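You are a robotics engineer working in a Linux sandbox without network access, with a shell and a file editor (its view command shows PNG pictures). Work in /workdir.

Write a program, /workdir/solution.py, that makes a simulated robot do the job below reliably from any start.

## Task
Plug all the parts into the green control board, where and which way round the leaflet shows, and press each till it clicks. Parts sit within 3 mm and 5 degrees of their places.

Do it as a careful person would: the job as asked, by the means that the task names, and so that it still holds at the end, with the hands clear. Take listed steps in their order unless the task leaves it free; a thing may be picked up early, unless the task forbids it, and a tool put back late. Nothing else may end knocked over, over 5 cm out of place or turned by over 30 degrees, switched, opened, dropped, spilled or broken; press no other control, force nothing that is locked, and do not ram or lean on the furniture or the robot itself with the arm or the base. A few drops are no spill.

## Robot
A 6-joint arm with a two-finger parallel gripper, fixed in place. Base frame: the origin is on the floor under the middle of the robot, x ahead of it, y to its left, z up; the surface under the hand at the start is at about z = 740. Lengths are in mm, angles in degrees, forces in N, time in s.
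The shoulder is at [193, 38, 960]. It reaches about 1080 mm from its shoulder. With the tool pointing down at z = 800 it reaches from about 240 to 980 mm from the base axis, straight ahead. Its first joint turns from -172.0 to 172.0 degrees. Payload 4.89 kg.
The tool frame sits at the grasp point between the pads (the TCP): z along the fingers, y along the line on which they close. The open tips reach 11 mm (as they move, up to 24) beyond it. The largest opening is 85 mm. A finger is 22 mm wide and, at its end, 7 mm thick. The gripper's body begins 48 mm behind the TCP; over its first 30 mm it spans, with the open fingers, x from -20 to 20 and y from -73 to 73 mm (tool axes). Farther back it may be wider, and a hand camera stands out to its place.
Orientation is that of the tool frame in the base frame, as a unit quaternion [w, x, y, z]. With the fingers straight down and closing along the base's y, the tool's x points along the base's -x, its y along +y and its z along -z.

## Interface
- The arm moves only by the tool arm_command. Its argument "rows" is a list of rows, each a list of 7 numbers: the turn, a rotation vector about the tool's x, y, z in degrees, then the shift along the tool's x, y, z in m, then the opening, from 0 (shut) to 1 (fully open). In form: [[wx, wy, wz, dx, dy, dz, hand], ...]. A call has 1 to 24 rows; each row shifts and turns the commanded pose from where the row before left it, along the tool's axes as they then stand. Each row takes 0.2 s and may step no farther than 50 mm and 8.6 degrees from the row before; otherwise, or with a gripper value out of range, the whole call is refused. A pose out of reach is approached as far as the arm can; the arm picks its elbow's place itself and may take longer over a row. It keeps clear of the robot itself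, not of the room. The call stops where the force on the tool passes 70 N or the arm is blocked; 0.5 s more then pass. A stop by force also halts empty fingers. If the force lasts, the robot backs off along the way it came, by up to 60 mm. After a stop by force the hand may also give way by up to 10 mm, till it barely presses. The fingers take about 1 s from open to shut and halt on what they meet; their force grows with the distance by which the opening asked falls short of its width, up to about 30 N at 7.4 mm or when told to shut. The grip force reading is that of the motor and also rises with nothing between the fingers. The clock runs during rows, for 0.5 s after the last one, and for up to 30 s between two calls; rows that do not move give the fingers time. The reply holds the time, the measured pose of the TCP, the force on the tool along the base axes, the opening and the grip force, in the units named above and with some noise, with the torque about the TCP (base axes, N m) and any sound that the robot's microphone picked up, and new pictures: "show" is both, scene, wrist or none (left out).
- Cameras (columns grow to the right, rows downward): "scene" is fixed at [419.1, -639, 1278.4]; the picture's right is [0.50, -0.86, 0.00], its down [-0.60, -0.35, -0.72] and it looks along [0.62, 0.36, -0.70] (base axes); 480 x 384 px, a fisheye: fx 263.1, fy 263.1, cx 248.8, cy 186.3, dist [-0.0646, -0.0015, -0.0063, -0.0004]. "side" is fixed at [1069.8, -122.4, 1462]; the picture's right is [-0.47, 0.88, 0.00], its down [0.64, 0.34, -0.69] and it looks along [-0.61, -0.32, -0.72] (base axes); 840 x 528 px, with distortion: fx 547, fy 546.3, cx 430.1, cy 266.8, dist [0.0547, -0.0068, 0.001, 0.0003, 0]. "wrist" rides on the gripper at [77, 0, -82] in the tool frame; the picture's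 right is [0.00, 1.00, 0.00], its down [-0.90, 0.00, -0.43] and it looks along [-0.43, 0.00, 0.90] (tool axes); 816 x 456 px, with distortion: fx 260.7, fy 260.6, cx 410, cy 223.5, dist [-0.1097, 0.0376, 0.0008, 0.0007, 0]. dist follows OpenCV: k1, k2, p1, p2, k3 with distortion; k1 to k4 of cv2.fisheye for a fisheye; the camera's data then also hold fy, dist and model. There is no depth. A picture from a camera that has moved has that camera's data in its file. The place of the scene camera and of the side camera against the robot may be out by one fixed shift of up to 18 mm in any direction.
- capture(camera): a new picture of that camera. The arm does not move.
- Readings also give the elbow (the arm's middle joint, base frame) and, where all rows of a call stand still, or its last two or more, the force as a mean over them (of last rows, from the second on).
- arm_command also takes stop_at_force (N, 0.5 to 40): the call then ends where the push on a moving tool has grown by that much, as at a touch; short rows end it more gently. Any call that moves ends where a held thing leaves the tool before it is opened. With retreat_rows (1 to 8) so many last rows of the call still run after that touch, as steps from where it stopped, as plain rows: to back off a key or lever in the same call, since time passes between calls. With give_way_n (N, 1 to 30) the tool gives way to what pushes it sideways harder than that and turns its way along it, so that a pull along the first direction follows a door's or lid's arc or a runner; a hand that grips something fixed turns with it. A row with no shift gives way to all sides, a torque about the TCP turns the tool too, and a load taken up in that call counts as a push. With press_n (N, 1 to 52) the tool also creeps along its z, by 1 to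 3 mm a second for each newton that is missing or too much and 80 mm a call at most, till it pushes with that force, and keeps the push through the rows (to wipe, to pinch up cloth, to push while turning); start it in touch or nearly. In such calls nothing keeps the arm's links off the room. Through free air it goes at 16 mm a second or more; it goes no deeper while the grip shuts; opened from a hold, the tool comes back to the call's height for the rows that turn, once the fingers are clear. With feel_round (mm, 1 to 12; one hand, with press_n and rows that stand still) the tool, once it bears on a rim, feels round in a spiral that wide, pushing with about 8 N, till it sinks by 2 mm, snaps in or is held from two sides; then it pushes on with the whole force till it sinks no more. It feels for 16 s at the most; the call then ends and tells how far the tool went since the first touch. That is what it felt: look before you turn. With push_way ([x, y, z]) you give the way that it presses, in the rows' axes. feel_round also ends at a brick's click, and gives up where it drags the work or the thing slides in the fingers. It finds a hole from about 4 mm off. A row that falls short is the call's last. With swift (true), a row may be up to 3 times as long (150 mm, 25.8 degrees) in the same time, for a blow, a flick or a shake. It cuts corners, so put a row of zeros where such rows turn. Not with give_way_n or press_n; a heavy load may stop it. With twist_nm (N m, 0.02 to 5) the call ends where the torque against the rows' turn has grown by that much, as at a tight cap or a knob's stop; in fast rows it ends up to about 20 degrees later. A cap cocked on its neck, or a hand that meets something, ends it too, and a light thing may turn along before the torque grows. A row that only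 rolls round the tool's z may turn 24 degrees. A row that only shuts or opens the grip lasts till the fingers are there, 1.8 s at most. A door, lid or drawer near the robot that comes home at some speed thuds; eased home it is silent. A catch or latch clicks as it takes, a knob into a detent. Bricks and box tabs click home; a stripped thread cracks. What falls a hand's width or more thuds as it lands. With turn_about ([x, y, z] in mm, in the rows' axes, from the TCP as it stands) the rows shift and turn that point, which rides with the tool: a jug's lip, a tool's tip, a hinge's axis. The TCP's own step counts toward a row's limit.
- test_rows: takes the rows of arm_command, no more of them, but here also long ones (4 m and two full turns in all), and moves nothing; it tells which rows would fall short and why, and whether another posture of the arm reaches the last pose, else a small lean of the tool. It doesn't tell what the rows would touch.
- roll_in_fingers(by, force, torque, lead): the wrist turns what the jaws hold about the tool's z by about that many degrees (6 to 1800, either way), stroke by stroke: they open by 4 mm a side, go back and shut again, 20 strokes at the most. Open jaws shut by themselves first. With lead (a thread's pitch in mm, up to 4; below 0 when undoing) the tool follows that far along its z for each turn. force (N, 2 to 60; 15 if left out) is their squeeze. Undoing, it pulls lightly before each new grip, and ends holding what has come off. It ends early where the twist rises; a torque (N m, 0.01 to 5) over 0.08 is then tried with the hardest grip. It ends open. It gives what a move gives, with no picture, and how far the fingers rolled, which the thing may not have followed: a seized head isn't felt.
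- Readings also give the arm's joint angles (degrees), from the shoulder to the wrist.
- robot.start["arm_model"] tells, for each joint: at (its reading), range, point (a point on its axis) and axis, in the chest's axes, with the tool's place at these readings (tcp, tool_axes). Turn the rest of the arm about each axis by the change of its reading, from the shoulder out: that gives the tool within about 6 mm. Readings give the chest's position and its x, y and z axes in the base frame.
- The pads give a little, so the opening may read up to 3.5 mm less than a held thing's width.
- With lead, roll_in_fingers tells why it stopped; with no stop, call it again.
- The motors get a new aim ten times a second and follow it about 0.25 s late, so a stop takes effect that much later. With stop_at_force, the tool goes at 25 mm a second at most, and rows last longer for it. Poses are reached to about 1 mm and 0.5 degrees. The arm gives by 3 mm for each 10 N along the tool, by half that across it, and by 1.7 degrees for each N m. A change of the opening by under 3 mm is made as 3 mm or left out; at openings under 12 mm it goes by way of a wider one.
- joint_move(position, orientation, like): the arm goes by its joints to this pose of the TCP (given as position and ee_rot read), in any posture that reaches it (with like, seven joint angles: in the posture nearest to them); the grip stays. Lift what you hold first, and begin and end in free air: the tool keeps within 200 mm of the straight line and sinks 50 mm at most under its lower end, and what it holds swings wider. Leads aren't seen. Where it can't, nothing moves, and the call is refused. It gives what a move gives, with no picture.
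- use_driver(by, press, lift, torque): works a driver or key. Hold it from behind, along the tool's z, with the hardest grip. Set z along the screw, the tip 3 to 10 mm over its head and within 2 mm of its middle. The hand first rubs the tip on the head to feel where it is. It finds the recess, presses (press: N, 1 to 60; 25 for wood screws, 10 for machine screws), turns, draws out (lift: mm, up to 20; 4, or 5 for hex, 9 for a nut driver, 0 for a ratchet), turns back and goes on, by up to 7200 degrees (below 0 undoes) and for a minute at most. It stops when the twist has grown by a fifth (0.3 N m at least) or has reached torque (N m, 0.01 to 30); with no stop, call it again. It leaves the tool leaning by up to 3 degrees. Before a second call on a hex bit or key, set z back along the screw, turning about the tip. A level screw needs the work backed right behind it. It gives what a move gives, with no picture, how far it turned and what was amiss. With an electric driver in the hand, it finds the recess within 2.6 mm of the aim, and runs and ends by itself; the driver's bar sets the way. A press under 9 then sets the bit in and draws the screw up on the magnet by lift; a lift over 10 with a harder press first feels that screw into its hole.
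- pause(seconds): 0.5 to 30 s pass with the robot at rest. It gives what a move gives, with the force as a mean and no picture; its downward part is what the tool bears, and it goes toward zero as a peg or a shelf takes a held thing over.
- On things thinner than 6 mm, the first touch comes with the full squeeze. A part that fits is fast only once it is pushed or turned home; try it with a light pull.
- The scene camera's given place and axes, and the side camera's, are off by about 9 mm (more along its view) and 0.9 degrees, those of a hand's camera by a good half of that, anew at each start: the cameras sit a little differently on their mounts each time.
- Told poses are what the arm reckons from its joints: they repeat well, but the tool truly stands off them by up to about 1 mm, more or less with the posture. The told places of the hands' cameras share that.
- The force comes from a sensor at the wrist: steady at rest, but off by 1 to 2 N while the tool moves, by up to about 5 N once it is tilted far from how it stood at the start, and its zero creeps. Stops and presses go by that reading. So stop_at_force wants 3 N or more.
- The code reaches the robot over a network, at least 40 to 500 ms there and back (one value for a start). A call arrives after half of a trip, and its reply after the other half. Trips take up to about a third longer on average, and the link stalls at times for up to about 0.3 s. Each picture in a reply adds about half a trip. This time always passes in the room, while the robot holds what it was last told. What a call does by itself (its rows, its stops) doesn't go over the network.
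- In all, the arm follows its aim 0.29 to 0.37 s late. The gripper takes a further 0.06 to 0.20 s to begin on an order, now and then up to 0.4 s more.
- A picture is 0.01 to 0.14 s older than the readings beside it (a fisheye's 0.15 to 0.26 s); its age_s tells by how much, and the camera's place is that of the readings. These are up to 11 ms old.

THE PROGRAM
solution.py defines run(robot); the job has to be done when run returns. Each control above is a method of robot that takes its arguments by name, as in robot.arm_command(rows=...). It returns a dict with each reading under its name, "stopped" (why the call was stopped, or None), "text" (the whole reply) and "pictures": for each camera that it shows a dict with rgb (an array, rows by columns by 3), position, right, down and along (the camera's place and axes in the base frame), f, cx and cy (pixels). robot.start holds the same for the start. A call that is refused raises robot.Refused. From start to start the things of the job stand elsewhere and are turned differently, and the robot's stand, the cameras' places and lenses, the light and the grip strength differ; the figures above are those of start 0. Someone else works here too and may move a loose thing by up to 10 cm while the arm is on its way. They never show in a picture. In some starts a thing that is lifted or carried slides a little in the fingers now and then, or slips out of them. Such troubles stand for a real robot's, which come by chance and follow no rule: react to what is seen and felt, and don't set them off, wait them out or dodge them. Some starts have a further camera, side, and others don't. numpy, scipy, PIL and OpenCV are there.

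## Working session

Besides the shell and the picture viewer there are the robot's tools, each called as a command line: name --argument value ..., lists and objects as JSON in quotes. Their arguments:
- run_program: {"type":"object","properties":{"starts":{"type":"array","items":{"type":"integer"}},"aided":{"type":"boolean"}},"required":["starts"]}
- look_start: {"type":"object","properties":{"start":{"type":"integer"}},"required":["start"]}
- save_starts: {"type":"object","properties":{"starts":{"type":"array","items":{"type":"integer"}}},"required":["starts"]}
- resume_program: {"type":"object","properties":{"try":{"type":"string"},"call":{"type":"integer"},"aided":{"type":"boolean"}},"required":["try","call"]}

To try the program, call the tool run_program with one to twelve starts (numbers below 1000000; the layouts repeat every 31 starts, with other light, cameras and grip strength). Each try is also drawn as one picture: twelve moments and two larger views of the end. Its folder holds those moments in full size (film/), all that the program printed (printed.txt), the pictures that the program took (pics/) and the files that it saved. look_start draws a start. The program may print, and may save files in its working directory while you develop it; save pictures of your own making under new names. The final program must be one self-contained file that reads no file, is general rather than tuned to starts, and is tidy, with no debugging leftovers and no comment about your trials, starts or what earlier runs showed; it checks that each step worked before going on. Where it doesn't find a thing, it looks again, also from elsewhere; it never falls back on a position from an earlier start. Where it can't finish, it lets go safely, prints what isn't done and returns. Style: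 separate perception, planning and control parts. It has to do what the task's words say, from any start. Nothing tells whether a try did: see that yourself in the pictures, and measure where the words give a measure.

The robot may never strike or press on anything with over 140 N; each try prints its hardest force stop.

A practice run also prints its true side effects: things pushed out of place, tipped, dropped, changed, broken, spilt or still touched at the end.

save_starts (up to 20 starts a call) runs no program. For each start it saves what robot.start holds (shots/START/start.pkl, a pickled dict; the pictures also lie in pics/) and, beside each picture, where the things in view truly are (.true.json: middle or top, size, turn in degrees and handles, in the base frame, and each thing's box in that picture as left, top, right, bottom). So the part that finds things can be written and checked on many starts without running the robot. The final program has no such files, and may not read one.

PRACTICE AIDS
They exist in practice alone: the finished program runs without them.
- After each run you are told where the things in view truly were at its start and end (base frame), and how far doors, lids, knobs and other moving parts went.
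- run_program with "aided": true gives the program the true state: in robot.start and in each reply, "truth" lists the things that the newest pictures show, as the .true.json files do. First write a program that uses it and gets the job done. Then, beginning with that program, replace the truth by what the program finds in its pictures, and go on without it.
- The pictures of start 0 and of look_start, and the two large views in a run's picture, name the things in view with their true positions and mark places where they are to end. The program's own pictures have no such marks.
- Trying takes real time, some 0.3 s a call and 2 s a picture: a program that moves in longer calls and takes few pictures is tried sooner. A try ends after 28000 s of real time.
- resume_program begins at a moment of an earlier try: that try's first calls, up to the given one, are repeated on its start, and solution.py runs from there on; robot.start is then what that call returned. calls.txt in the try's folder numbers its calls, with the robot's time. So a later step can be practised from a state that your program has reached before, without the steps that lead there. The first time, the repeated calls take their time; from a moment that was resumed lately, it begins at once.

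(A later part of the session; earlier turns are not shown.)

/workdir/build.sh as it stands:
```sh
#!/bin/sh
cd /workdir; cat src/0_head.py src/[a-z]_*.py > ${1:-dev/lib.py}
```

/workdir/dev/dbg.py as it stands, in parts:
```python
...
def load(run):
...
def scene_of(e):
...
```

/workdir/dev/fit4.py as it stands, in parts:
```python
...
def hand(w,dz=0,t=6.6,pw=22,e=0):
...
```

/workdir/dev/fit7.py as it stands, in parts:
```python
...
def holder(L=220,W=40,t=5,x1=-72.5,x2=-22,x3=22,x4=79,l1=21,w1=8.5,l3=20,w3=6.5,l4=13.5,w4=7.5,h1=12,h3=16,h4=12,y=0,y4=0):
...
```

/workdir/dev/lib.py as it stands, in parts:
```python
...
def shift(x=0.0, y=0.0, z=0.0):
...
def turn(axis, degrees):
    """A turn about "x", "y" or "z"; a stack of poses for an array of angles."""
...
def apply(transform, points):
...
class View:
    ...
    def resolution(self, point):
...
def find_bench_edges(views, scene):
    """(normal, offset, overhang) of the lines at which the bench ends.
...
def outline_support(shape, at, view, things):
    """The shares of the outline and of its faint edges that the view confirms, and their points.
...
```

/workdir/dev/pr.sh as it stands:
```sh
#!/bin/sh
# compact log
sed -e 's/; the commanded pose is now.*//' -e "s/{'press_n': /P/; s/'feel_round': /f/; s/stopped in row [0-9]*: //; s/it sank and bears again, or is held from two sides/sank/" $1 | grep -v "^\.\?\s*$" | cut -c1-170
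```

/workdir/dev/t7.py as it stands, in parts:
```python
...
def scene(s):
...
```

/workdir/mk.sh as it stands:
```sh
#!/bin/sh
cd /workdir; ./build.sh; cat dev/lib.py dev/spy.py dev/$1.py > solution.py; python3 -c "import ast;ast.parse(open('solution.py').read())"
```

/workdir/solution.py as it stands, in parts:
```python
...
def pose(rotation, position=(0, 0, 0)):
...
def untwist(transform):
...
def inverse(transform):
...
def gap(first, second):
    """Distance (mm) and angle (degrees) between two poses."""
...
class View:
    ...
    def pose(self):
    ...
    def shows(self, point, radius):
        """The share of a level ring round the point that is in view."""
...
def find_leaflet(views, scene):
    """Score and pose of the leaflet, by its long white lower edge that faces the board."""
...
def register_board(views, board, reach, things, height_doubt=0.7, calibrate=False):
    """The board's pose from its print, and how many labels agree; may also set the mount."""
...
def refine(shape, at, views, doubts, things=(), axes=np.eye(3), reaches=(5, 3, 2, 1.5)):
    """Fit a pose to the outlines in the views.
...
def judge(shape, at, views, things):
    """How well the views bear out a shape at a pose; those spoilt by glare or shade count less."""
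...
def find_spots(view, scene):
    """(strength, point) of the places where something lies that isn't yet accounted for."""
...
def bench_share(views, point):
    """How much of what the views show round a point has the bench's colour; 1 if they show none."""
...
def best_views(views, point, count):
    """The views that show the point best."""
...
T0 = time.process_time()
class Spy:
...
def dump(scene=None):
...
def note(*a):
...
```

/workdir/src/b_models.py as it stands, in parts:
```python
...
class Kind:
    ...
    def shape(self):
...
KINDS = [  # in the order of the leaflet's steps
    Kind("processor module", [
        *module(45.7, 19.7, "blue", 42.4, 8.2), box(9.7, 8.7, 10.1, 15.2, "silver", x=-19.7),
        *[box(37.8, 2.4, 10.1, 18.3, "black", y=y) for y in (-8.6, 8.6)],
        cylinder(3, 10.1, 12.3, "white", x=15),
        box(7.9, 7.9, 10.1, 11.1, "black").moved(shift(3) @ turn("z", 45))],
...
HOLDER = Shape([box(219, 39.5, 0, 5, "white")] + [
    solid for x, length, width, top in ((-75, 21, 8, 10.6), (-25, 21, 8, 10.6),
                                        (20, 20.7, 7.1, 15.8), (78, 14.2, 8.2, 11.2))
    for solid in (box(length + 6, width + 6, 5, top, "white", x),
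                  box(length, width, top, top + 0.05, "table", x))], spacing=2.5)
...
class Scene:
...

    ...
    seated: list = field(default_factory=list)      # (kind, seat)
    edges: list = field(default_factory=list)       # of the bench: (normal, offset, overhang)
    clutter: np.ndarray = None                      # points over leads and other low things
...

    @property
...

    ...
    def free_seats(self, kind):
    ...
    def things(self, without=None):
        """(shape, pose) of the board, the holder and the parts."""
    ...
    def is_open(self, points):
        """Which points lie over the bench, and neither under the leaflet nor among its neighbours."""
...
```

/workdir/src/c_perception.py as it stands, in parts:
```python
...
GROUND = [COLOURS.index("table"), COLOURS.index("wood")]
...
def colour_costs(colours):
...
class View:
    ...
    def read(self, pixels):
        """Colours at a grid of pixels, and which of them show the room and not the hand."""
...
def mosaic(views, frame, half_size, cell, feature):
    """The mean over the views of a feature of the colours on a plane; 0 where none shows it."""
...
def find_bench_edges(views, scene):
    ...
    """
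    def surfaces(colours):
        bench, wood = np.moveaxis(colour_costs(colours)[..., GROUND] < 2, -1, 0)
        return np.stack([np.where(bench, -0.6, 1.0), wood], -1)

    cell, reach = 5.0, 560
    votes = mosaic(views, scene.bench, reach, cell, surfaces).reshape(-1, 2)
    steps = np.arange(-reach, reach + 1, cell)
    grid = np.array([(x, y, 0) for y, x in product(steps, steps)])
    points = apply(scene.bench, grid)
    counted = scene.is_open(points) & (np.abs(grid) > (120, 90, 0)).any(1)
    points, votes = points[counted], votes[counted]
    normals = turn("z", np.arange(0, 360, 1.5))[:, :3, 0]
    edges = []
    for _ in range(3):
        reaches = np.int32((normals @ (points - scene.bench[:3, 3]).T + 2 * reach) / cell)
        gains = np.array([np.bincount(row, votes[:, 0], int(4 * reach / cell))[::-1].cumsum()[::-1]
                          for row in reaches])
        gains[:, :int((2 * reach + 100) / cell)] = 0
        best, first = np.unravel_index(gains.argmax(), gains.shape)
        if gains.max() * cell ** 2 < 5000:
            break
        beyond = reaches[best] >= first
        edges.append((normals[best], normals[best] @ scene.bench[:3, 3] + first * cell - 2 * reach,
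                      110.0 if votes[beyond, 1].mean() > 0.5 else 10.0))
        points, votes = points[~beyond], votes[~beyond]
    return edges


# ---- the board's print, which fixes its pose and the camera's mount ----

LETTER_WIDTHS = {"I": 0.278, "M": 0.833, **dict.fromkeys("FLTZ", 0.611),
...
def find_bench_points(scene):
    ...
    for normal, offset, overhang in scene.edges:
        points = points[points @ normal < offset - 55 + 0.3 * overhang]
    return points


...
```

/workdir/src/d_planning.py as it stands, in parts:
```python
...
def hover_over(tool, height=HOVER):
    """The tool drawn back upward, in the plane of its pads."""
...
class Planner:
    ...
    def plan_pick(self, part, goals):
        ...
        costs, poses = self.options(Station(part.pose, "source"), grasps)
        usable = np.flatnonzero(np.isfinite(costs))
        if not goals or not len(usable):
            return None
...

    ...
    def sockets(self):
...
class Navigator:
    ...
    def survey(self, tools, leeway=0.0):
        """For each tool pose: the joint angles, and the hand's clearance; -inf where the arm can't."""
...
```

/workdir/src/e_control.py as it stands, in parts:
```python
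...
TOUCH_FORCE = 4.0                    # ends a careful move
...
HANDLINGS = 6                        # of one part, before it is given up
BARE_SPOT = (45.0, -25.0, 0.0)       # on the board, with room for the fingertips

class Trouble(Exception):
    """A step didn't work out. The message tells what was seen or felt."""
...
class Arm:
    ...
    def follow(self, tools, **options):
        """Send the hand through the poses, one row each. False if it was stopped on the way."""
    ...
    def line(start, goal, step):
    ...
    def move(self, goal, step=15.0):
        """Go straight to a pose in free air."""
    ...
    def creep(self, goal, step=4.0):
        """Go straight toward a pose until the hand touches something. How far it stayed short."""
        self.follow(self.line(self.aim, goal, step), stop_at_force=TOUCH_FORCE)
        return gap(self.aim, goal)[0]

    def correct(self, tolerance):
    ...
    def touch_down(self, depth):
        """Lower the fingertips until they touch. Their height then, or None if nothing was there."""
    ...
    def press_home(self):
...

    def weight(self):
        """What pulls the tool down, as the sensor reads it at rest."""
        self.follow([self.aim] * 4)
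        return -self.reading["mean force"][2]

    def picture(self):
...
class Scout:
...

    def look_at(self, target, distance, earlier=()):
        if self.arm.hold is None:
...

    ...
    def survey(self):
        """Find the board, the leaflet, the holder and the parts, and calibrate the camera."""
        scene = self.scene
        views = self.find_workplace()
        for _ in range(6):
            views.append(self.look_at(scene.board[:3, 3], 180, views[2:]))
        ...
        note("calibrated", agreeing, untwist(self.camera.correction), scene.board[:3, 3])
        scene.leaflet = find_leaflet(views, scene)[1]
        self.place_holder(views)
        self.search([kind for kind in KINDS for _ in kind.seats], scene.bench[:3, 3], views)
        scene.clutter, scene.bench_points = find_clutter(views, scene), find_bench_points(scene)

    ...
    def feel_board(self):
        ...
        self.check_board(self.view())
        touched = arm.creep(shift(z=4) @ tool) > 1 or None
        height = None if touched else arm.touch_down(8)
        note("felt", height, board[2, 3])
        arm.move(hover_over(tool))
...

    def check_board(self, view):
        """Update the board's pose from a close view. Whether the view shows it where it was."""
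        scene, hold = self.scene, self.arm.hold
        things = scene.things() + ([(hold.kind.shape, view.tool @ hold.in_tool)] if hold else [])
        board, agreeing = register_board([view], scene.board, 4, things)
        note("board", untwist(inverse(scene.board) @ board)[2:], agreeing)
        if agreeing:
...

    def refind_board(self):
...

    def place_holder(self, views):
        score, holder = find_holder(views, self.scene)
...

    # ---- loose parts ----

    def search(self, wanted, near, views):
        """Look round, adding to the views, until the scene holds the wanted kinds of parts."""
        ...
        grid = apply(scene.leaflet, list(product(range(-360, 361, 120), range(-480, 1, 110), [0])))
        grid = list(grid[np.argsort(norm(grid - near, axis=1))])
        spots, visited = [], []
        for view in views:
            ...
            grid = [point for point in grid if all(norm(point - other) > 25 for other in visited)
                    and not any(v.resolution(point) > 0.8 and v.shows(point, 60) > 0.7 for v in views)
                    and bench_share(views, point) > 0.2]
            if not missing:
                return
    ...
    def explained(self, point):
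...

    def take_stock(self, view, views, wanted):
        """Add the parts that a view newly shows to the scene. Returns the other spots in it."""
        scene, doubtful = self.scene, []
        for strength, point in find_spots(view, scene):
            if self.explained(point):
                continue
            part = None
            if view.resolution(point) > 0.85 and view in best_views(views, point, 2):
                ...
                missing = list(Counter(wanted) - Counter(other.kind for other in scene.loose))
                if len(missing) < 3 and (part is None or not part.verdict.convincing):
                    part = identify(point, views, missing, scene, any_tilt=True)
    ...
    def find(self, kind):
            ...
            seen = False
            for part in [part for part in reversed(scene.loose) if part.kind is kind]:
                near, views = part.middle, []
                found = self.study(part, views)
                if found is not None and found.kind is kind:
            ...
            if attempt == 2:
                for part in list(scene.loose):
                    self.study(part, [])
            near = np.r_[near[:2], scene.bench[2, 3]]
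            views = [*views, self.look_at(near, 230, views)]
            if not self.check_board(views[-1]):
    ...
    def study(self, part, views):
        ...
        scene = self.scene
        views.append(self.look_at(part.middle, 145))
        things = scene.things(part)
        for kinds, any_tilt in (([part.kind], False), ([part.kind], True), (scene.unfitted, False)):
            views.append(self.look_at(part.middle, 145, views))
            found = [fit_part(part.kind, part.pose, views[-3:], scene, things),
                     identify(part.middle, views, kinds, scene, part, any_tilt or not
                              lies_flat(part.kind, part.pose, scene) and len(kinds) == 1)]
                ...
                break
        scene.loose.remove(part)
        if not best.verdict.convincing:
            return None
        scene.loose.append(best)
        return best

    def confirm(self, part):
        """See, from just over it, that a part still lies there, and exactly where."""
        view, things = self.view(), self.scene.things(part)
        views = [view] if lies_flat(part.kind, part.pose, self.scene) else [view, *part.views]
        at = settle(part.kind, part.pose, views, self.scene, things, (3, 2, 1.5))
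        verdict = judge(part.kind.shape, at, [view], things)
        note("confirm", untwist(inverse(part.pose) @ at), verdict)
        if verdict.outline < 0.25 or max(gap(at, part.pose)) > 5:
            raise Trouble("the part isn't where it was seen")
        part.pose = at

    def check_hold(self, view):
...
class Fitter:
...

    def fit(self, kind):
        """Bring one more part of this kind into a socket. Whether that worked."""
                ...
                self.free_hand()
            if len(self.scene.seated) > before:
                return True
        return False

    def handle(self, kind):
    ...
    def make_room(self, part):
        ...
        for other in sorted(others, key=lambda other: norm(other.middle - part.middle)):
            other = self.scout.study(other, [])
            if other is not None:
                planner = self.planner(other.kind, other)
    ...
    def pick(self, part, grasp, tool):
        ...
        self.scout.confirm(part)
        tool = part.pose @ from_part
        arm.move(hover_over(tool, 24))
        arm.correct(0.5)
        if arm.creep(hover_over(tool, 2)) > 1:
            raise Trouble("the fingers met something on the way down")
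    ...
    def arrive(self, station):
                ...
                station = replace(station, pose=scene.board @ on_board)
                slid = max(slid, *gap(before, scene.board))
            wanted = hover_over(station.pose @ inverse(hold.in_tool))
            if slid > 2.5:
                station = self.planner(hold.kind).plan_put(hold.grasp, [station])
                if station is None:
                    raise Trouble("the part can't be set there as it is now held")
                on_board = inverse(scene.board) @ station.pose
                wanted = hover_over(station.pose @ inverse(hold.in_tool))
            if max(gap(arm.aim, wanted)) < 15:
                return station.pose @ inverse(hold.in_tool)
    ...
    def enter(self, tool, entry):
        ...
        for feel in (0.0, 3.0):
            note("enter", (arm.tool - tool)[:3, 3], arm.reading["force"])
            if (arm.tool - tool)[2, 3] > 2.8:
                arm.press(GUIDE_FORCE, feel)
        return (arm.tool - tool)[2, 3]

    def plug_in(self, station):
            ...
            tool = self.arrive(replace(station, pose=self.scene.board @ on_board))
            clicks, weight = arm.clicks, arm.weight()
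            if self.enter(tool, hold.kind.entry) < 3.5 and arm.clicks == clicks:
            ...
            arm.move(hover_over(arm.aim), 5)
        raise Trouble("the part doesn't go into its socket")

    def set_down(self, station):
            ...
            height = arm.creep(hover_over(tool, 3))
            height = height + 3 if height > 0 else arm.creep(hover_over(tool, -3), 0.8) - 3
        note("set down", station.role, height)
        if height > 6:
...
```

View /workdir/pics/m.png

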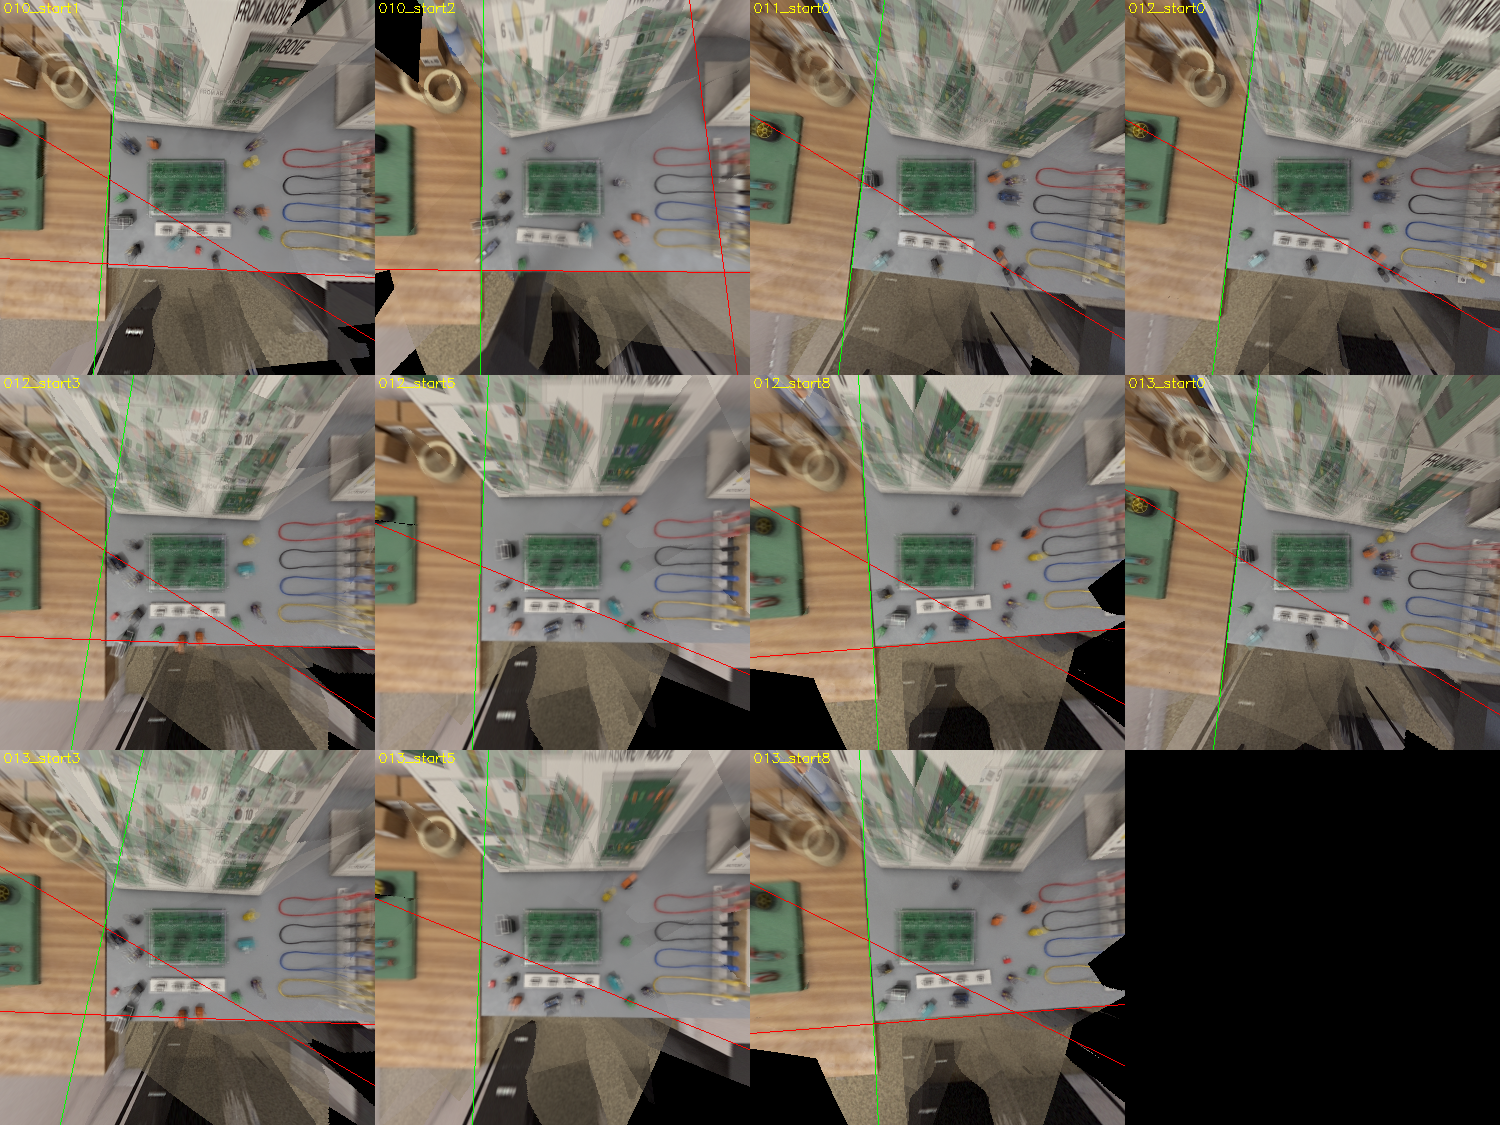

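```bash
cd /workdir && python3 - <<'E'
p='src/c_perception.py';s=open(p).read()
old=s[s.index('    def surfaces(colours):'):s.index("# ---- the board's print, which fixes")]
new='''    def surfaces(colours):
        bench, wood = np.moveaxis(colour_costs(colours)[..., GROUND] < 2, -1, 0)
        return np.stack([0.5 - bench, wood], -1)

    cell, reach, band = 5.0, 560, 6
    votes = mosaic(views, scene.bench, reach, cell, surfaces).reshape(-1, 2)
    steps = np.arange(-reach, reach + 1, cell)
    points = apply(scene.bench, [(x, y, 0) for y, x in product(steps, steps)])
    counted = scene.is_open(points)
    points, votes = points[counted], votes[counted]
    normals = turn("z", np.arange(0, 360, 1.0))[:, :3, 0]
    edges = []
    for _ in range(3):
        rings = np.int32((normals @ (points - scene.bench[:3, 3]).T).clip(0, reach) / cell)
        beyond, area = (np.array([np.bincount(row, weights, len(steps))[::-1].cumsum()[::-1] for row in rings])
                        for weights in (votes[:, 0], np.abs(votes[:, 0])))
        lengths = (2 * beyond - np.roll(beyond, band, 1) - np.roll(beyond, -band, 1)) * cell / band
        lengths[(beyond < 0.3 * area) | (np.arange(len(steps)) * cell < 110)] = 0
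        best, ring = np.unravel_index(lengths.argmax(), lengths.shape)
        if lengths.max() < 150:
            break
        outside = rings[best] >= ring
        edges.append((normals[best], normals[best] @ scene.bench[:3, 3] + ring * cell,
                      110.0 if votes[outside, 1].mean() > 0.5 else 10.0))
        kept = rings[best] < ring - band
        points, votes = points[kept], votes[kept]
    return edges


'''
s=s.replace(old,new);open(p,'w').write(s)
E
./build.sh; python3 dev/v7.py $(for d in runs/*; do [ -f $d/views.pkl ] && basename $d; done | tail -12)
```

```text
010_start1 [(-131, 10.0), (-131, 10.0), (-131, 10.0)] 0.8095259666442871
010_start2 [(14, 10.0), (14, 10.0), (14, 10.0)] 0.6079857349395752
011_start0 [(-127, 10.0), (-127, 10.0), (-127, 10.0)] 0.5652480125427246
012_start0 [(-126, 10.0), (-126, 10.0), (-126, 10.0)] 0.5982449054718018
012_start3 [(-42, 10.0), (-42, 10.0), (-42, 10.0)] 0.45886731147766113
012_start5 [(-127, 10.0), (-127, 10.0), (-127, 10.0)] 0.617262601852417
012_start8 [(-135, 10.0), (-135, 10.0), (-135, 10.0)] 0.5853683948516846
013_start0 [(-126, 10.0), (-126, 10.0), (-126, 10.0)] 0.47093892097473145
013_start3 [(-42, 10.0), (-42, 10.0), (-42, 10.0)] 0.4291508197784424
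013_start5 [(-127, 10.0), (-127, 10.0), (-127, 10.0)] 0.6471173763275146
013_start8 [(-135, 10.0), (-135, 10.0), (-135, 10.0)] 0.518169641494751/workdir/dev/lib.py:780: RuntimeWarning: Mean of empty slice.
  110.0 if votes[outside, 1].mean() > 0.5 else 10.0))
numpy/_core/_methods.py:144: RuntimeWarning: invalid value encountered in divide
  ret = ret.dtype.type(ret / rcount)
```

View /workdir/pics/m.png

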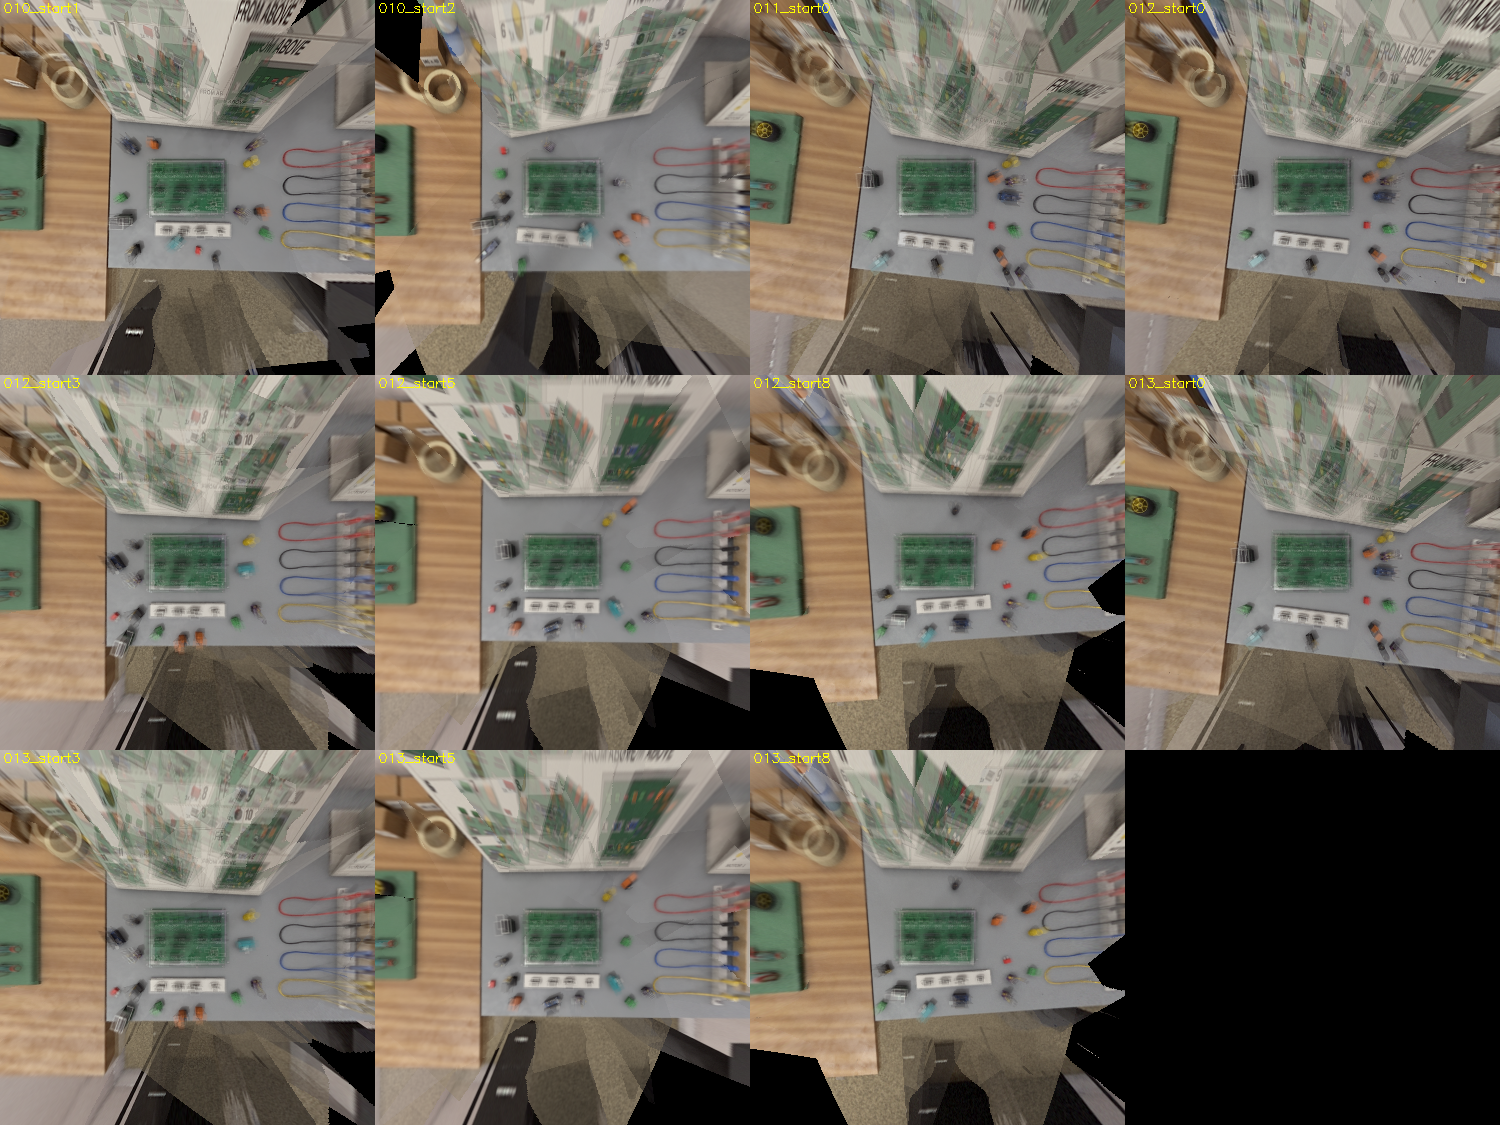

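```bash
cd /workdir && python3 - <<'E'
p='src/c_perception.py';s=open(p).read()
s=s.replace('''        lengths[(beyond < 0.3 * area) | (np.arange(len(steps)) * cell < 110)] = 0
''','''        lengths[(beyond < 0.3 * area) | (np.abs(np.arange(len(steps)) * cell - 300) > 190)] = 0
''')
open(p,'w').write(s)
E
./build.sh; python3 dev/v7.py $(for d in runs/*; do [ -f $d/views.pkl ] && basename $d; done | tail -12) && python3 -c "
import cv2;i=cv2.imread('/workdir/pics/m.png');cv2.imwrite('/workdir/pics/m.png',i[:750])"
```

```text
010_start1 [(90, 10.0), (0, 110.0), (90, 10.0)] 0.6314325332641602
010_start2 [(-135, 10.0), (134, 110.0), (-135, 10.0)] 0.4013645648956299
011_start0 [(90, 10.0), (0, 110.0), (90, 10.0)] 0.37836503982543945
012_start0 [(90, 10.0), (0, 110.0), (90, 10.0)] 0.3457670211791992
012_start3 [(180, 10.0), (89, 110.0), (180, 10.0)] 0.3264756202697754
012_start5 [(90, 10.0), (0, 110.0), (90, 10.0)] 0.42092466354370117
012_start8 [(89, 10.0), (-1, 110.0), (89, 10.0)] 0.33730506896972656
013_start0 [(90, 10.0), (0, 110.0), (90, 10.0)] 0.3360788822174072
013_start3 [(180, 10.0), (89, 110.0), (180, 10.0)] 0.34994959831237793
013_start5 [(90, 10.0), (0, 110.0), (90, 10.0)] 0.409759521484375
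013_start8 [(89, 10.0), (-1, 110.0), (89, 10.0)] 0.36058664321899414/workdir/dev/lib.py:780: RuntimeWarning: Mean of empty slice.
  110.0 if votes[outside, 1].mean() > 0.5 else 10.0))
numpy/_core/_methods.py:144: RuntimeWarning: invalid value encountered in divide
  ret = ret.dtype.type(ret / rcount)
```

View /workdir/pics/m.png

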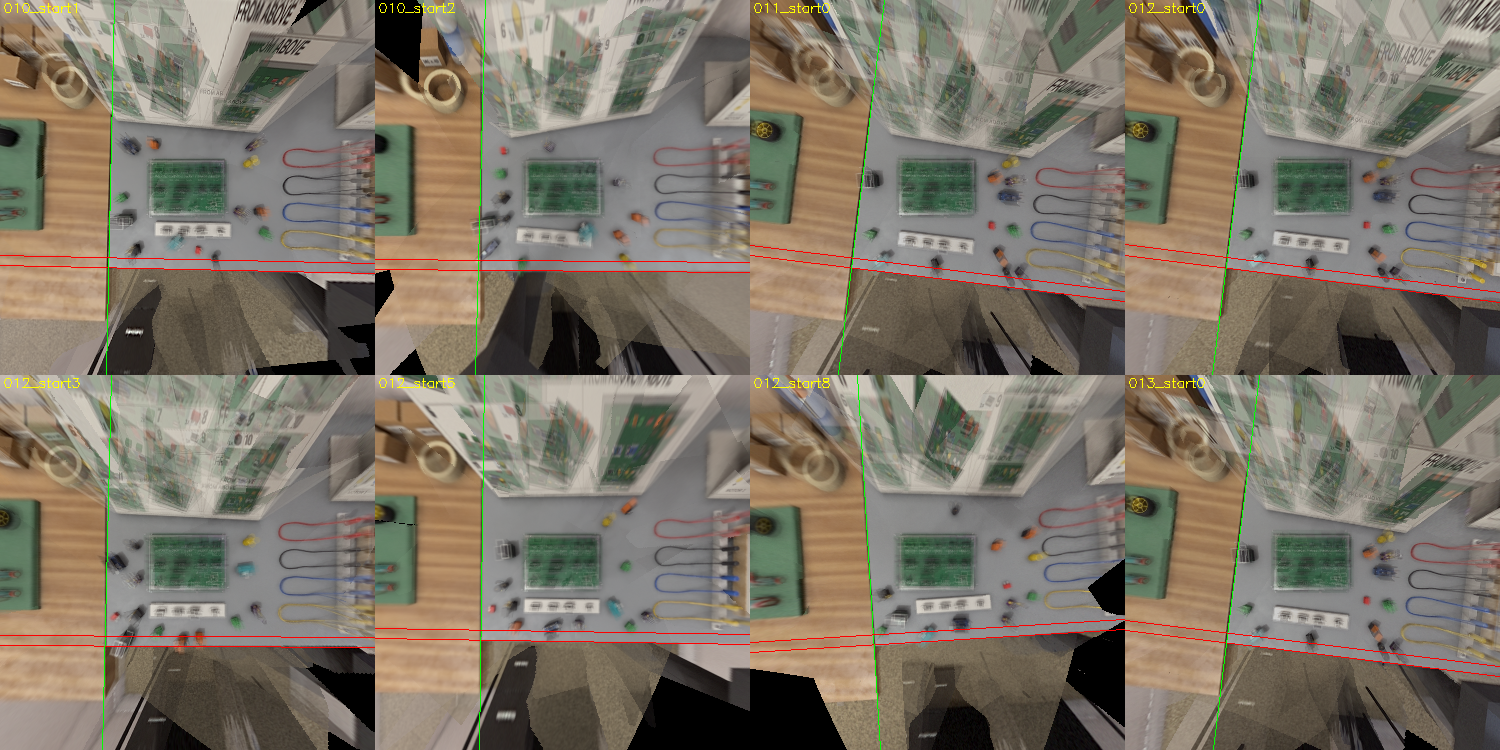

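```bash
cd /workdir && python3 - <<'E'
p='src/c_perception.py';s=open(p).read()
s=s.replace('''        lengths = (2 * beyond - np.roll(beyond, band, 1) - np.roll(beyond, -band, 1)) * cell / band
''','''        lengths = 2 * cell / band * (beyond - np.maximum(np.roll(beyond, band, 1), np.roll(beyond, -band, 1)))
''')
s=s.replace('''> 0.5 else 10.0))
        kept = rings[best] < ring - band
        points, votes = points[kept], votes[kept]
''','''> 0.5 else 15.0))
        points, votes = points[~outside], votes[~outside]
''')
s=s.replace("points @ normal < offset - 55 + 0.3 * overhang]","points @ normal < offset - (30 if overhang > 50 else 55)]")
open(p,'w').write(s)
E
./build.sh; python3 dev/v7.py $(for d in runs/*; do [ -f $d/views.pkl ] && basename $d; done | tail -12); dev/pr.sh runs/013_start0/printed.txt | grep -E "found|enter|P10|P20|held" | cut -c1-130 | head -50
```

```text
010_start1 [(90, 15.0), (0, 110.0)] 0.7268948554992676
010_start2 [(-135, 15.0), (135, 110.0)] 0.40668439865112305
011_start0 [(90, 15.0), (0, 110.0)] 0.3990163803100586
012_start0 [(90, 15.0), (0, 110.0)] 0.39449095726013184
012_start3 [(177, 15.0), (89, 110.0)] 0.30124425888061523
012_start5 [(90, 15.0), (0, 110.0)] 0.4022793769836426
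012_start8 [(90, 15.0), (0, 110.0)] 0.31717538833618164
013_start0 [(90, 15.0), (0, 110.0)] 0.35603976249694824
013_start3 [(177, 15.0), (89, 110.0)] 0.3442270755767822
013_start5 [(90, 15.0), (0, 110.0)] 0.46953320503234863
013_start8 [(90, 15.0), (0, 110.0)] 0.33029985427856445
  v8 found radio module [ 632.06 -294.23  749.85] [ev 1519 c 0.77 o 0.83 q 0.64 f 0.41]
  v8 found display module [ 844.64 -511.9   750.34] [ev 2454 c 0.68 o 0.75 q 0.51 f 0.34]
  v8 found blade fuse [ 480.62 -424.7   743.22] [ev 750 c 0.61 o 0.87 q 0.53 f 0.34]
  v8 found relay [ 499.69 -564.08  748.81] [ev 1825 c 0.71 o 0.83 q 0.60 f 0.40]
  v8 found processor module [ 450.18 -513.73  749.66] [ev 2001 c 0.59 o 0.64 q 0.37 f 0.34]
  v9 found speed knob [ 462.07 -607.59  748.89] [ev 1348 c 0.71 o 0.85 q 0.60 f 0.40]
  v9 found terminal block [ 424.48 -420.28  747.03] [ev 1239 c 0.55 o 0.68 q 0.37 f 0.62]
  v9 found motor driver [ 448.17 -558.03  750.78] [ev 554 c 0.62 o 0.64 q 0.39 f 0.48]
  v10 found relay [ 455.28 -348.59  748.39] [ev 1618 c 0.70 o 0.83 q 0.58 f 0.40]
  v10 found buzzer [ 427.84 -298.16  749.2 ] [ev 786 c 0.77 o 0.78 q 0.60 f 0.40]
  v10 found motor driver [ 385.49 -299.86  751.38] [ev 632 c 0.71 o 0.69 q 0.49 f 0.44]
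  v11 found terminal block [ 828.62 -357.43  746.91] [ev 1453 c 0.65 o 0.83 q 0.54 f 0.70]
  v11 found distance sensor [ 789.96 -290.67  747.88] [ev 3714 c 0.80 o 0.82 q 0.66 f 0.52]
  v15 TRUE-held d(tool) [ 0.41 -0.48  0.8 ] tilt 0 vs 0.1 yaw 1.0 vs 0.9
  v16 TRUE-held d(tool) [0.08 0.49 0.7 ] tilt 1 vs 0.3 yaw -173.0 vs -173.1
  v16 enter [ 0.05 -0.11  0.89] [-0.3, 0.2, 0.4]
  v16 enter [ 0.05 -0.11  0.89] [-0.3, 0.2, 0.4]
   #53 t151.4 P20.0} heard=snap went=None F=[-4.1, 4.4, 19.5] w=19.5 :: None
  v20 TRUE-held d(tool) [0.3  0.03 0.45] tilt 0 vs 0.1 yaw 58.0 vs 58.4
  v21 TRUE-held d(tool) [-0.37  0.25  0.6 ] tilt 0 vs 0.2 yaw -173.0 vs -173.1
  v21 enter [-0.14  0.16  4.61] [0.6, -0.4, 0.7]
   #90 t212.0 P10.0} heard=None went=None F=[-1.7, 2.1, 10.9] w=18.0 :: None
  v21 enter [0.26 0.16 4.31] [-1.7, 2.1, 10.9]
   #91 t219.5 P10.0, f3.0} heard=None went=[-1.4, 1.2, -3.1] F=[-0.7, 0.4, 2.9] w=18.0 :: sank
   #92 t221.5 P20.0} heard=snap went=None F=[-2.8, 4.1, 19.2] w=17.2 :: None
  v25 TRUE-held d(tool) [-0.13 -0.97  0.42] tilt 0 vs 0.1 yaw 5.0 vs 4.9
  v26 TRUE-held d(tool) [-0.18  0.1   1.5 ] tilt 0 vs 0.1 yaw -173.0 vs -172.9
  v26 enter [-0.04 -0.52  4.33] [0.0, 0.6, 0.0]
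   #125 t278.4 P10.0} heard=None went=None F=[-1.6, 3.1, 10.1] w=16.8 :: None
  v26 enter [-0.04 -0.42  4.23] [-1.6, 3.1, 10.1]
   #126 t285.4 P10.0, f3.0} heard=None went=[-1.2, 0.7, -3.5] F=[1.2, -0.1, 1.7] w=16.8 :: sank
   #127 t287.4 P20.0} heard=snap went=None F=[-2.7, 4.4, 21.0] w=16.8 :: None
```

```bash
cd /workdir && cat > dev/t12.py <<'E'
from dbg import *
rng=np.random.default_rng(0)
for run in sys.argv[1:]:
    L=load(run);out=[]
    for i,e in enumerate(L[:100]):
        if e['holder'] is None or 'study' not in e['who']: continue
        sc=scene_of(e);v=e['view'];th=[t for t in sc.things() if t[0] is not HOLDER]
        o,f,n=outline_support(HOLDER,sc.holder,v,th)
        a=rng.uniform(0,6.28);o2,f2,n2=outline_support(HOLDER,shift(50*np.cos(a),50*np.sin(a))@sc.holder,v,th)
        r=v.resolution(sc.holder[:3,3])
        if n>100 and r>1.0: out.append(f'{n}:{o:.2f}/{o2:.2f}')
    print(run,' '.join(out))
E
python3 dev/t12.py 013_start0 013_start3 013_start5 013_start8 010_start2
```

```text
013_start0 266:0.74/0.11 380:0.76/0.19 353:0.71/0.26 380:0.77/0.13 380:0.71/0.14 363:0.79/0.40 380:0.76/0.10 336:0.73/0.17 360:0.69/0.15 281:0.86/0.18 279:0.79/0.09 297:0.80/0.17
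013_start3 147:0.56/0.09 122:0.33/0.00 263:0.74/0.01
013_start5 343:0.66/0.17 315:0.74/0.13 286:0.77/0.17 381:0.65/0.09 190:0.81/0.15 310:0.73/0.07 150:0.87/0.22 207:0.77/0.24 106:0.69/0.18 137:0.65/0.15 382:0.79/0.02 157:0.76/0.11 361:0.65/0.09 142:0.59/0.58 376:0.73/0.12 206:0.66/0.02 364:0.60/0.04
013_start8 380:0.77/0.18 380:0.74/0.32 287:0.73/0.25 380:0.74/0.19 379:0.74/0.24 201:0.49/0.10 160:0.61/0.12 140:0.67/0.09 197:0.71/0.20 118:0.75/0.18 351:0.80/0.16 298:0.75/0.25 373:0.78/0.20 211:0.75/0.15 104:0.90/0.11 372:0.77/0.15 271:0.73/0.11 362:0.72/0.23
010_start2 
```

```bash
cd /workdir && python3 - <<'E'
p='src/e_control.py';s=open(p).read()
def rep(a,b,n=1):
    global s
    assert s.count(a)>=1,a
    assert n==0 or s.count(a)==n,(a,s.count(a))
    s=s.replace(a,b)
rep('''        self.follow(self.line(self.aim, goal, step), stop_at_force=TOUCH_FORCE)
        return gap(self.aim, goal)[0]
''','''        arrived = self.follow(self.line(self.aim, goal, step), stop_at_force=TOUCH_FORCE)
        return 0.0 if arrived else gap(self.aim, goal)[0]
''')
rep('''    def weight(self):
        """What pulls the tool down, as the sensor reads it at rest."""
        self.follow([self.aim] * 4)
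        return -self.reading["mean force"][2]
''','''    def resists_pull(self):
        """Whether the held part stays put under a light pull."""
        start = self.aim
        self.move(shift(z=3) @ start, 1)
        risen = (self.tool - start)[2, 3]
        self.move(start, 1)
        return risen < 1
''')
rep('''        scene.leaflet = find_leaflet(views, scene)[1]
        self.place_holder(views)
''','''        scene.leaflet = find_leaflet(views, scene)[1]
        scene.edges = find_bench_edges(views, scene)
        self.place_holder(views)
''')
rep('''        touched = arm.creep(shift(z=4) @ tool) > 1 or None
        height = None if touched else arm.touch_down(8)
''','''        height = None if arm.creep(shift(z=5) @ tool) else arm.touch_down(10)
''')
rep('''    # ---- loose parts ----

    def search''','''    def check_holder(self, view):
        """Whether the holder is where it was, as far as the view tells; else it is looked for."""
        scene = self.scene
        if scene.holder is None:
            return False
        support, _, count = outline_support(HOLDER, scene.holder, view, self.things_in(view))
        if count < 180 or support > 0.42 or view.resolution(scene.holder[:3, 3]) < 1:
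            return True
        views = []
        for distance in (330, 260, 260):
            views.append(self.look_at(scene.holder[:3, 3], distance, views))
        note("holder", support, count, scene.holder[:3, 3])
        self.place_holder(views)
        note("holder now", None if scene.holder is None else scene.holder[:3, 3])
        return False

    # ---- loose parts ----

    def search''')
rep('''        scene, hold = self.scene, self.arm.hold
        things = scene.things() + ([(hold.kind.shape, view.tool @ hold.in_tool)] if hold else [])
        board, agreeing = register_board([view], scene.board, 4, things)
''','''        scene = self.scene
        board, agreeing = register_board([view], scene.board, 4, self.things_in(view))
''')
rep('''    def look_at(self, target''','''    def things_in(self, view):
        """The things of the scene, with the part in the hand."""
        hold = self.arm.hold
        return self.scene.things() + ([(hold.kind.shape, view.tool @ hold.in_tool)] if hold else [])

    def look_at(self, target''')
rep('''        grid = list(grid[np.argsort(norm(grid - near, axis=1))])
''','''        grid = sorted(grid[scene.is_open(grid)], key=lambda point: norm(point - near))
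''')
rep('''                    and not any(v.resolution(point) > 0.8 and v.shows(point, 60) > 0.7 for v in views)
                    and bench_share(views, point) > 0.2]
''','''                    and not any(v.resolution(point) > 0.8 and v.shows(point, 60) > 0.7 for v in views)]
''')
rep('''    def take_stock(self, view, views, wanted):
        """Add the parts that a view newly shows to the scene. Returns the other spots in it."""
        scene, doubtful = self.scene, []
        for strength, point in find_spots(view, scene):
            if self.explained(point):
                continue
''','''    def take_stock(self, view, views, wanted, around=None):
        """Add the parts that a view newly shows to the scene. Returns the other spots in it."""
        scene, doubtful = self.scene, []
        for strength, point in find_spots(view, scene):
            if self.explained(point) or around is not None and norm(point - around) > NEIGHBOURHOOD:
                continue
''')
rep('''                if len(missing) < 3 and (part''','''                if 0 < len(missing) < 3 and (part''')
rep('''            for part in [part for part in reversed(scene.loose) if part.kind is kind]:
                near, views = part.middle, []
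''','''            known = [part for part in scene.loose if part.kind is kind]
            for part in sorted(known, key=lambda part: -part.verdict.quality if part.verdict else -1):
                if part not in scene.loose:
                    continue
                near, views = part.middle, []
''')
rep('''                for part in list(scene.loose):
                    self.study(part, [])
''','''                for part in list(scene.loose):
                    if part in scene.loose:
                        self.study(part, [])
''')
rep('''        views.append(self.look_at(part.middle, 145))
        things = scene.things(part)
''','''        views.append(self.look_at(part.middle, 145))
        self.check_holder(views[-1])
        scene.loose = [other for other in scene.loose if other is part or norm(other.middle - part.middle)
                       > 0.75 * (other.kind.shape.radius + part.kind.shape.radius)]
        things = scene.things(part)
''')
rep('''        scene.loose.remove(part)
        if not best.verdict.convincing:
            return None
        scene.loose.append(best)
        return best
''','''        scene.loose.remove(part)
        if best.verdict.convincing:
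            scene.loose.append(best)
            self.review(best, views)
        return best if best in scene.loose else None

    def review(self, part, views):
        """Bring a part's neighbours up to date with the views of it."""
        scene = self.scene
        for other in [other for other in scene.loose if 0 < norm(other.middle - part.middle) < NEIGHBOURHOOD]:
            showing = best_views(views, other.middle, 2)
            if showing and judge(other.kind.shape, other.pose, showing, scene.things(other)).evidence < 50:
                note("gone", other.kind.name, other.middle)
                scene.loose.remove(other)
        for view in views[-2:]:
            self.take_stock(view, views, [], part.middle)
''')
rep('''BARE_SPOT =''','''NEIGHBOURHOOD = 70.0                 # of a part, in which others can be in the fingers' way
BARE_SPOT =''')
rep('''            other = self.scout.study(other, [])
            if other is not None:''','''            other = self.scout.study(other, []) if other in self.scene.loose else None
            if other is not None:''')
rep('''        tool = part.pose @ from_part
        arm.move(hover_over(tool, 24))
''','''        tool = part.pose @ from_part
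        scene.tried.append(tool)
        arm.move(hover_over(tool, 24))
''')
rep('''            if len(self.scene.seated) > before:
                return True
''','''            if len(self.scene.seated) > before:
                self.scene.tried.clear()
                return True
''')
rep('''                slid = max(slid, *gap(before, scene.board))
''','''                slid = max(slid, *gap(before, scene.board))
            elif station.role == "pocket":
                before = scene.holder
                if not self.scout.check_holder(view):
                    raise Trouble("the holder has been moved")
                scene.holder = refine(HOLDER, before, [view], (0.1, 0.1, 1, 2, 2, 0.3), self.scout.things_in(view))
                note("holder", untwist(inverse(before) @ scene.holder))
                station = replace(station, pose=scene.holder @ inverse(before) @ station.pose)
''')
old=s[s.index("            clicks, weight = arm.clicks, arm.weight()"):s.index('''        raise Trouble("the part doesn't go into its socket")''')]
rep(old,'''            clicks = arm.clicks
            if self.enter(tool, hold.kind.entry) < 3.5 and arm.clicks == clicks:
                arm.press_home()
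            note("pressed", hold.kind.name, arm.clicks > clicks, "part in seat frame", untwist(inverse(self.scene.board @ shift(*station.seat)) @ arm.tool @ hold.in_tool @ inverse(pose(on_board[:3, :3]))))
            if arm.clicks > clicks or (arm.tool - tool)[2, 3] < 0.5 and arm.resists_pull():
                self.scene.seated.append((hold.kind, station.seat))
                return self.let_go("socket")
            arm.move(hover_over(arm.aim), 5)
''')
rep('''            note("enter", (arm.tool - tool)[:3, 3], arm.reading["force"])
            if (arm.tool - tool)[2, 3] > 2.8:
''','''            if (arm.tool - tool)[2, 3] > 2.8:
                note("enter", (arm.tool - tool)[:3, 3] @ self.scene.board[:3, :3])
''')
rep('''            height = height + 3 if height > 0 else arm.creep(hover_over(tool, -3), 0.8) - 3
''','''            height = height + 3 if height else arm.creep(hover_over(tool, -4), 0.8) - 4
''')
rep('''    def fit(self, kind):''','''    def do_job(self):
        """Fit all the parts, check them, and leave the hand clear over the bench."""
        for attempt in range(3):
            try:
                self.scout.survey()
                break
            except Trouble as trouble:
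                print(f"While looking round: {trouble}")
        else:
            return
        for _ in range(2):
            for kind in KINDS:
                while self.scene.free_seats(kind) and self.arm.hold is None and self.fit(kind):
                    pass
            try:
                self.scout.inspect()
            except Trouble as trouble:
                print(f"While checking the board: {trouble}")
            if not self.scene.unfitted:
                break

    def fit(self, kind):''')
rep('''    def place_holder(self, views):''','''    def inspect(self):
        """Look over the board, and strike off the parts that aren't seen in their sockets."""
        scene, views = self.scene, []
        self.refind_board()
        for _ in range(3):
            views.append(self.look_at(scene.board[:3, 3], 180, views))
        for kind, seat in list(scene.seated):
            others = replace(scene, seated=[entry for entry in scene.seated if entry != (kind, seat)])
            verdict = judge(kind.shape, scene.board @ shift(*seat), views, others.things())
            note("inspect", kind.name, verdict)
            if verdict.evidence < 0 and verdict.outline < 0.3:
                scene.seated = others.seated

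    def place_holder(self, views):''')
open(p,'w').write(s)
p='src/b_models.py';s=open(p).read()
rep('''    edges: list''','''    tried: list = field(default_factory=list)       # grasps that haven't got the part in yet
    edges: list''')
open(p,'w').write(s)
p='src/d_planning.py';s=open(p).read()
rep('''        usable = np.flatnonzero(np.isfinite(costs))
        if not goals''','''        for tried in self.scene.tried:
            steps = inverse(tried) @ poses @ grasps.tools
            alike = np.maximum(np.abs(steps[:, 1, 1]) + steps[:, 2, 2] - 1, 0) ** 8
            costs += 1.5 * alike * (norm(steps[:, :3, 3], axis=1) < 25)
        usable = np.flatnonzero(np.isfinite(costs))
        if not goals''')
open(p,'w').write(s)
E
cat > dev/m_all.py <<'E'
_fit = Fitter.fit
def fit(self, kind):
    print('==', kind.name, 'call', self.arm.robot.n, 't', self.arm.reading['time_s'], 'loose', len(self.scene.loose), 'cpu', round(time.process_time() - T0))
    if not _fit(self, kind): raise SystemExit
    return True
Fitter.fit = fit
def run(robot):
    robot = Spy(robot); fitter = Fitter(robot)
    try: fitter.do_job()
    except SystemExit: pass
    finally:
        print(' ' * 3000)
        dump(); print('DONE', len(fitter.scene.seated))
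E
./mk.sh m_all && python3 -m pyflakes solution.py 2>&1 | head
```

```text
python3.13: No module named pyflakes
```

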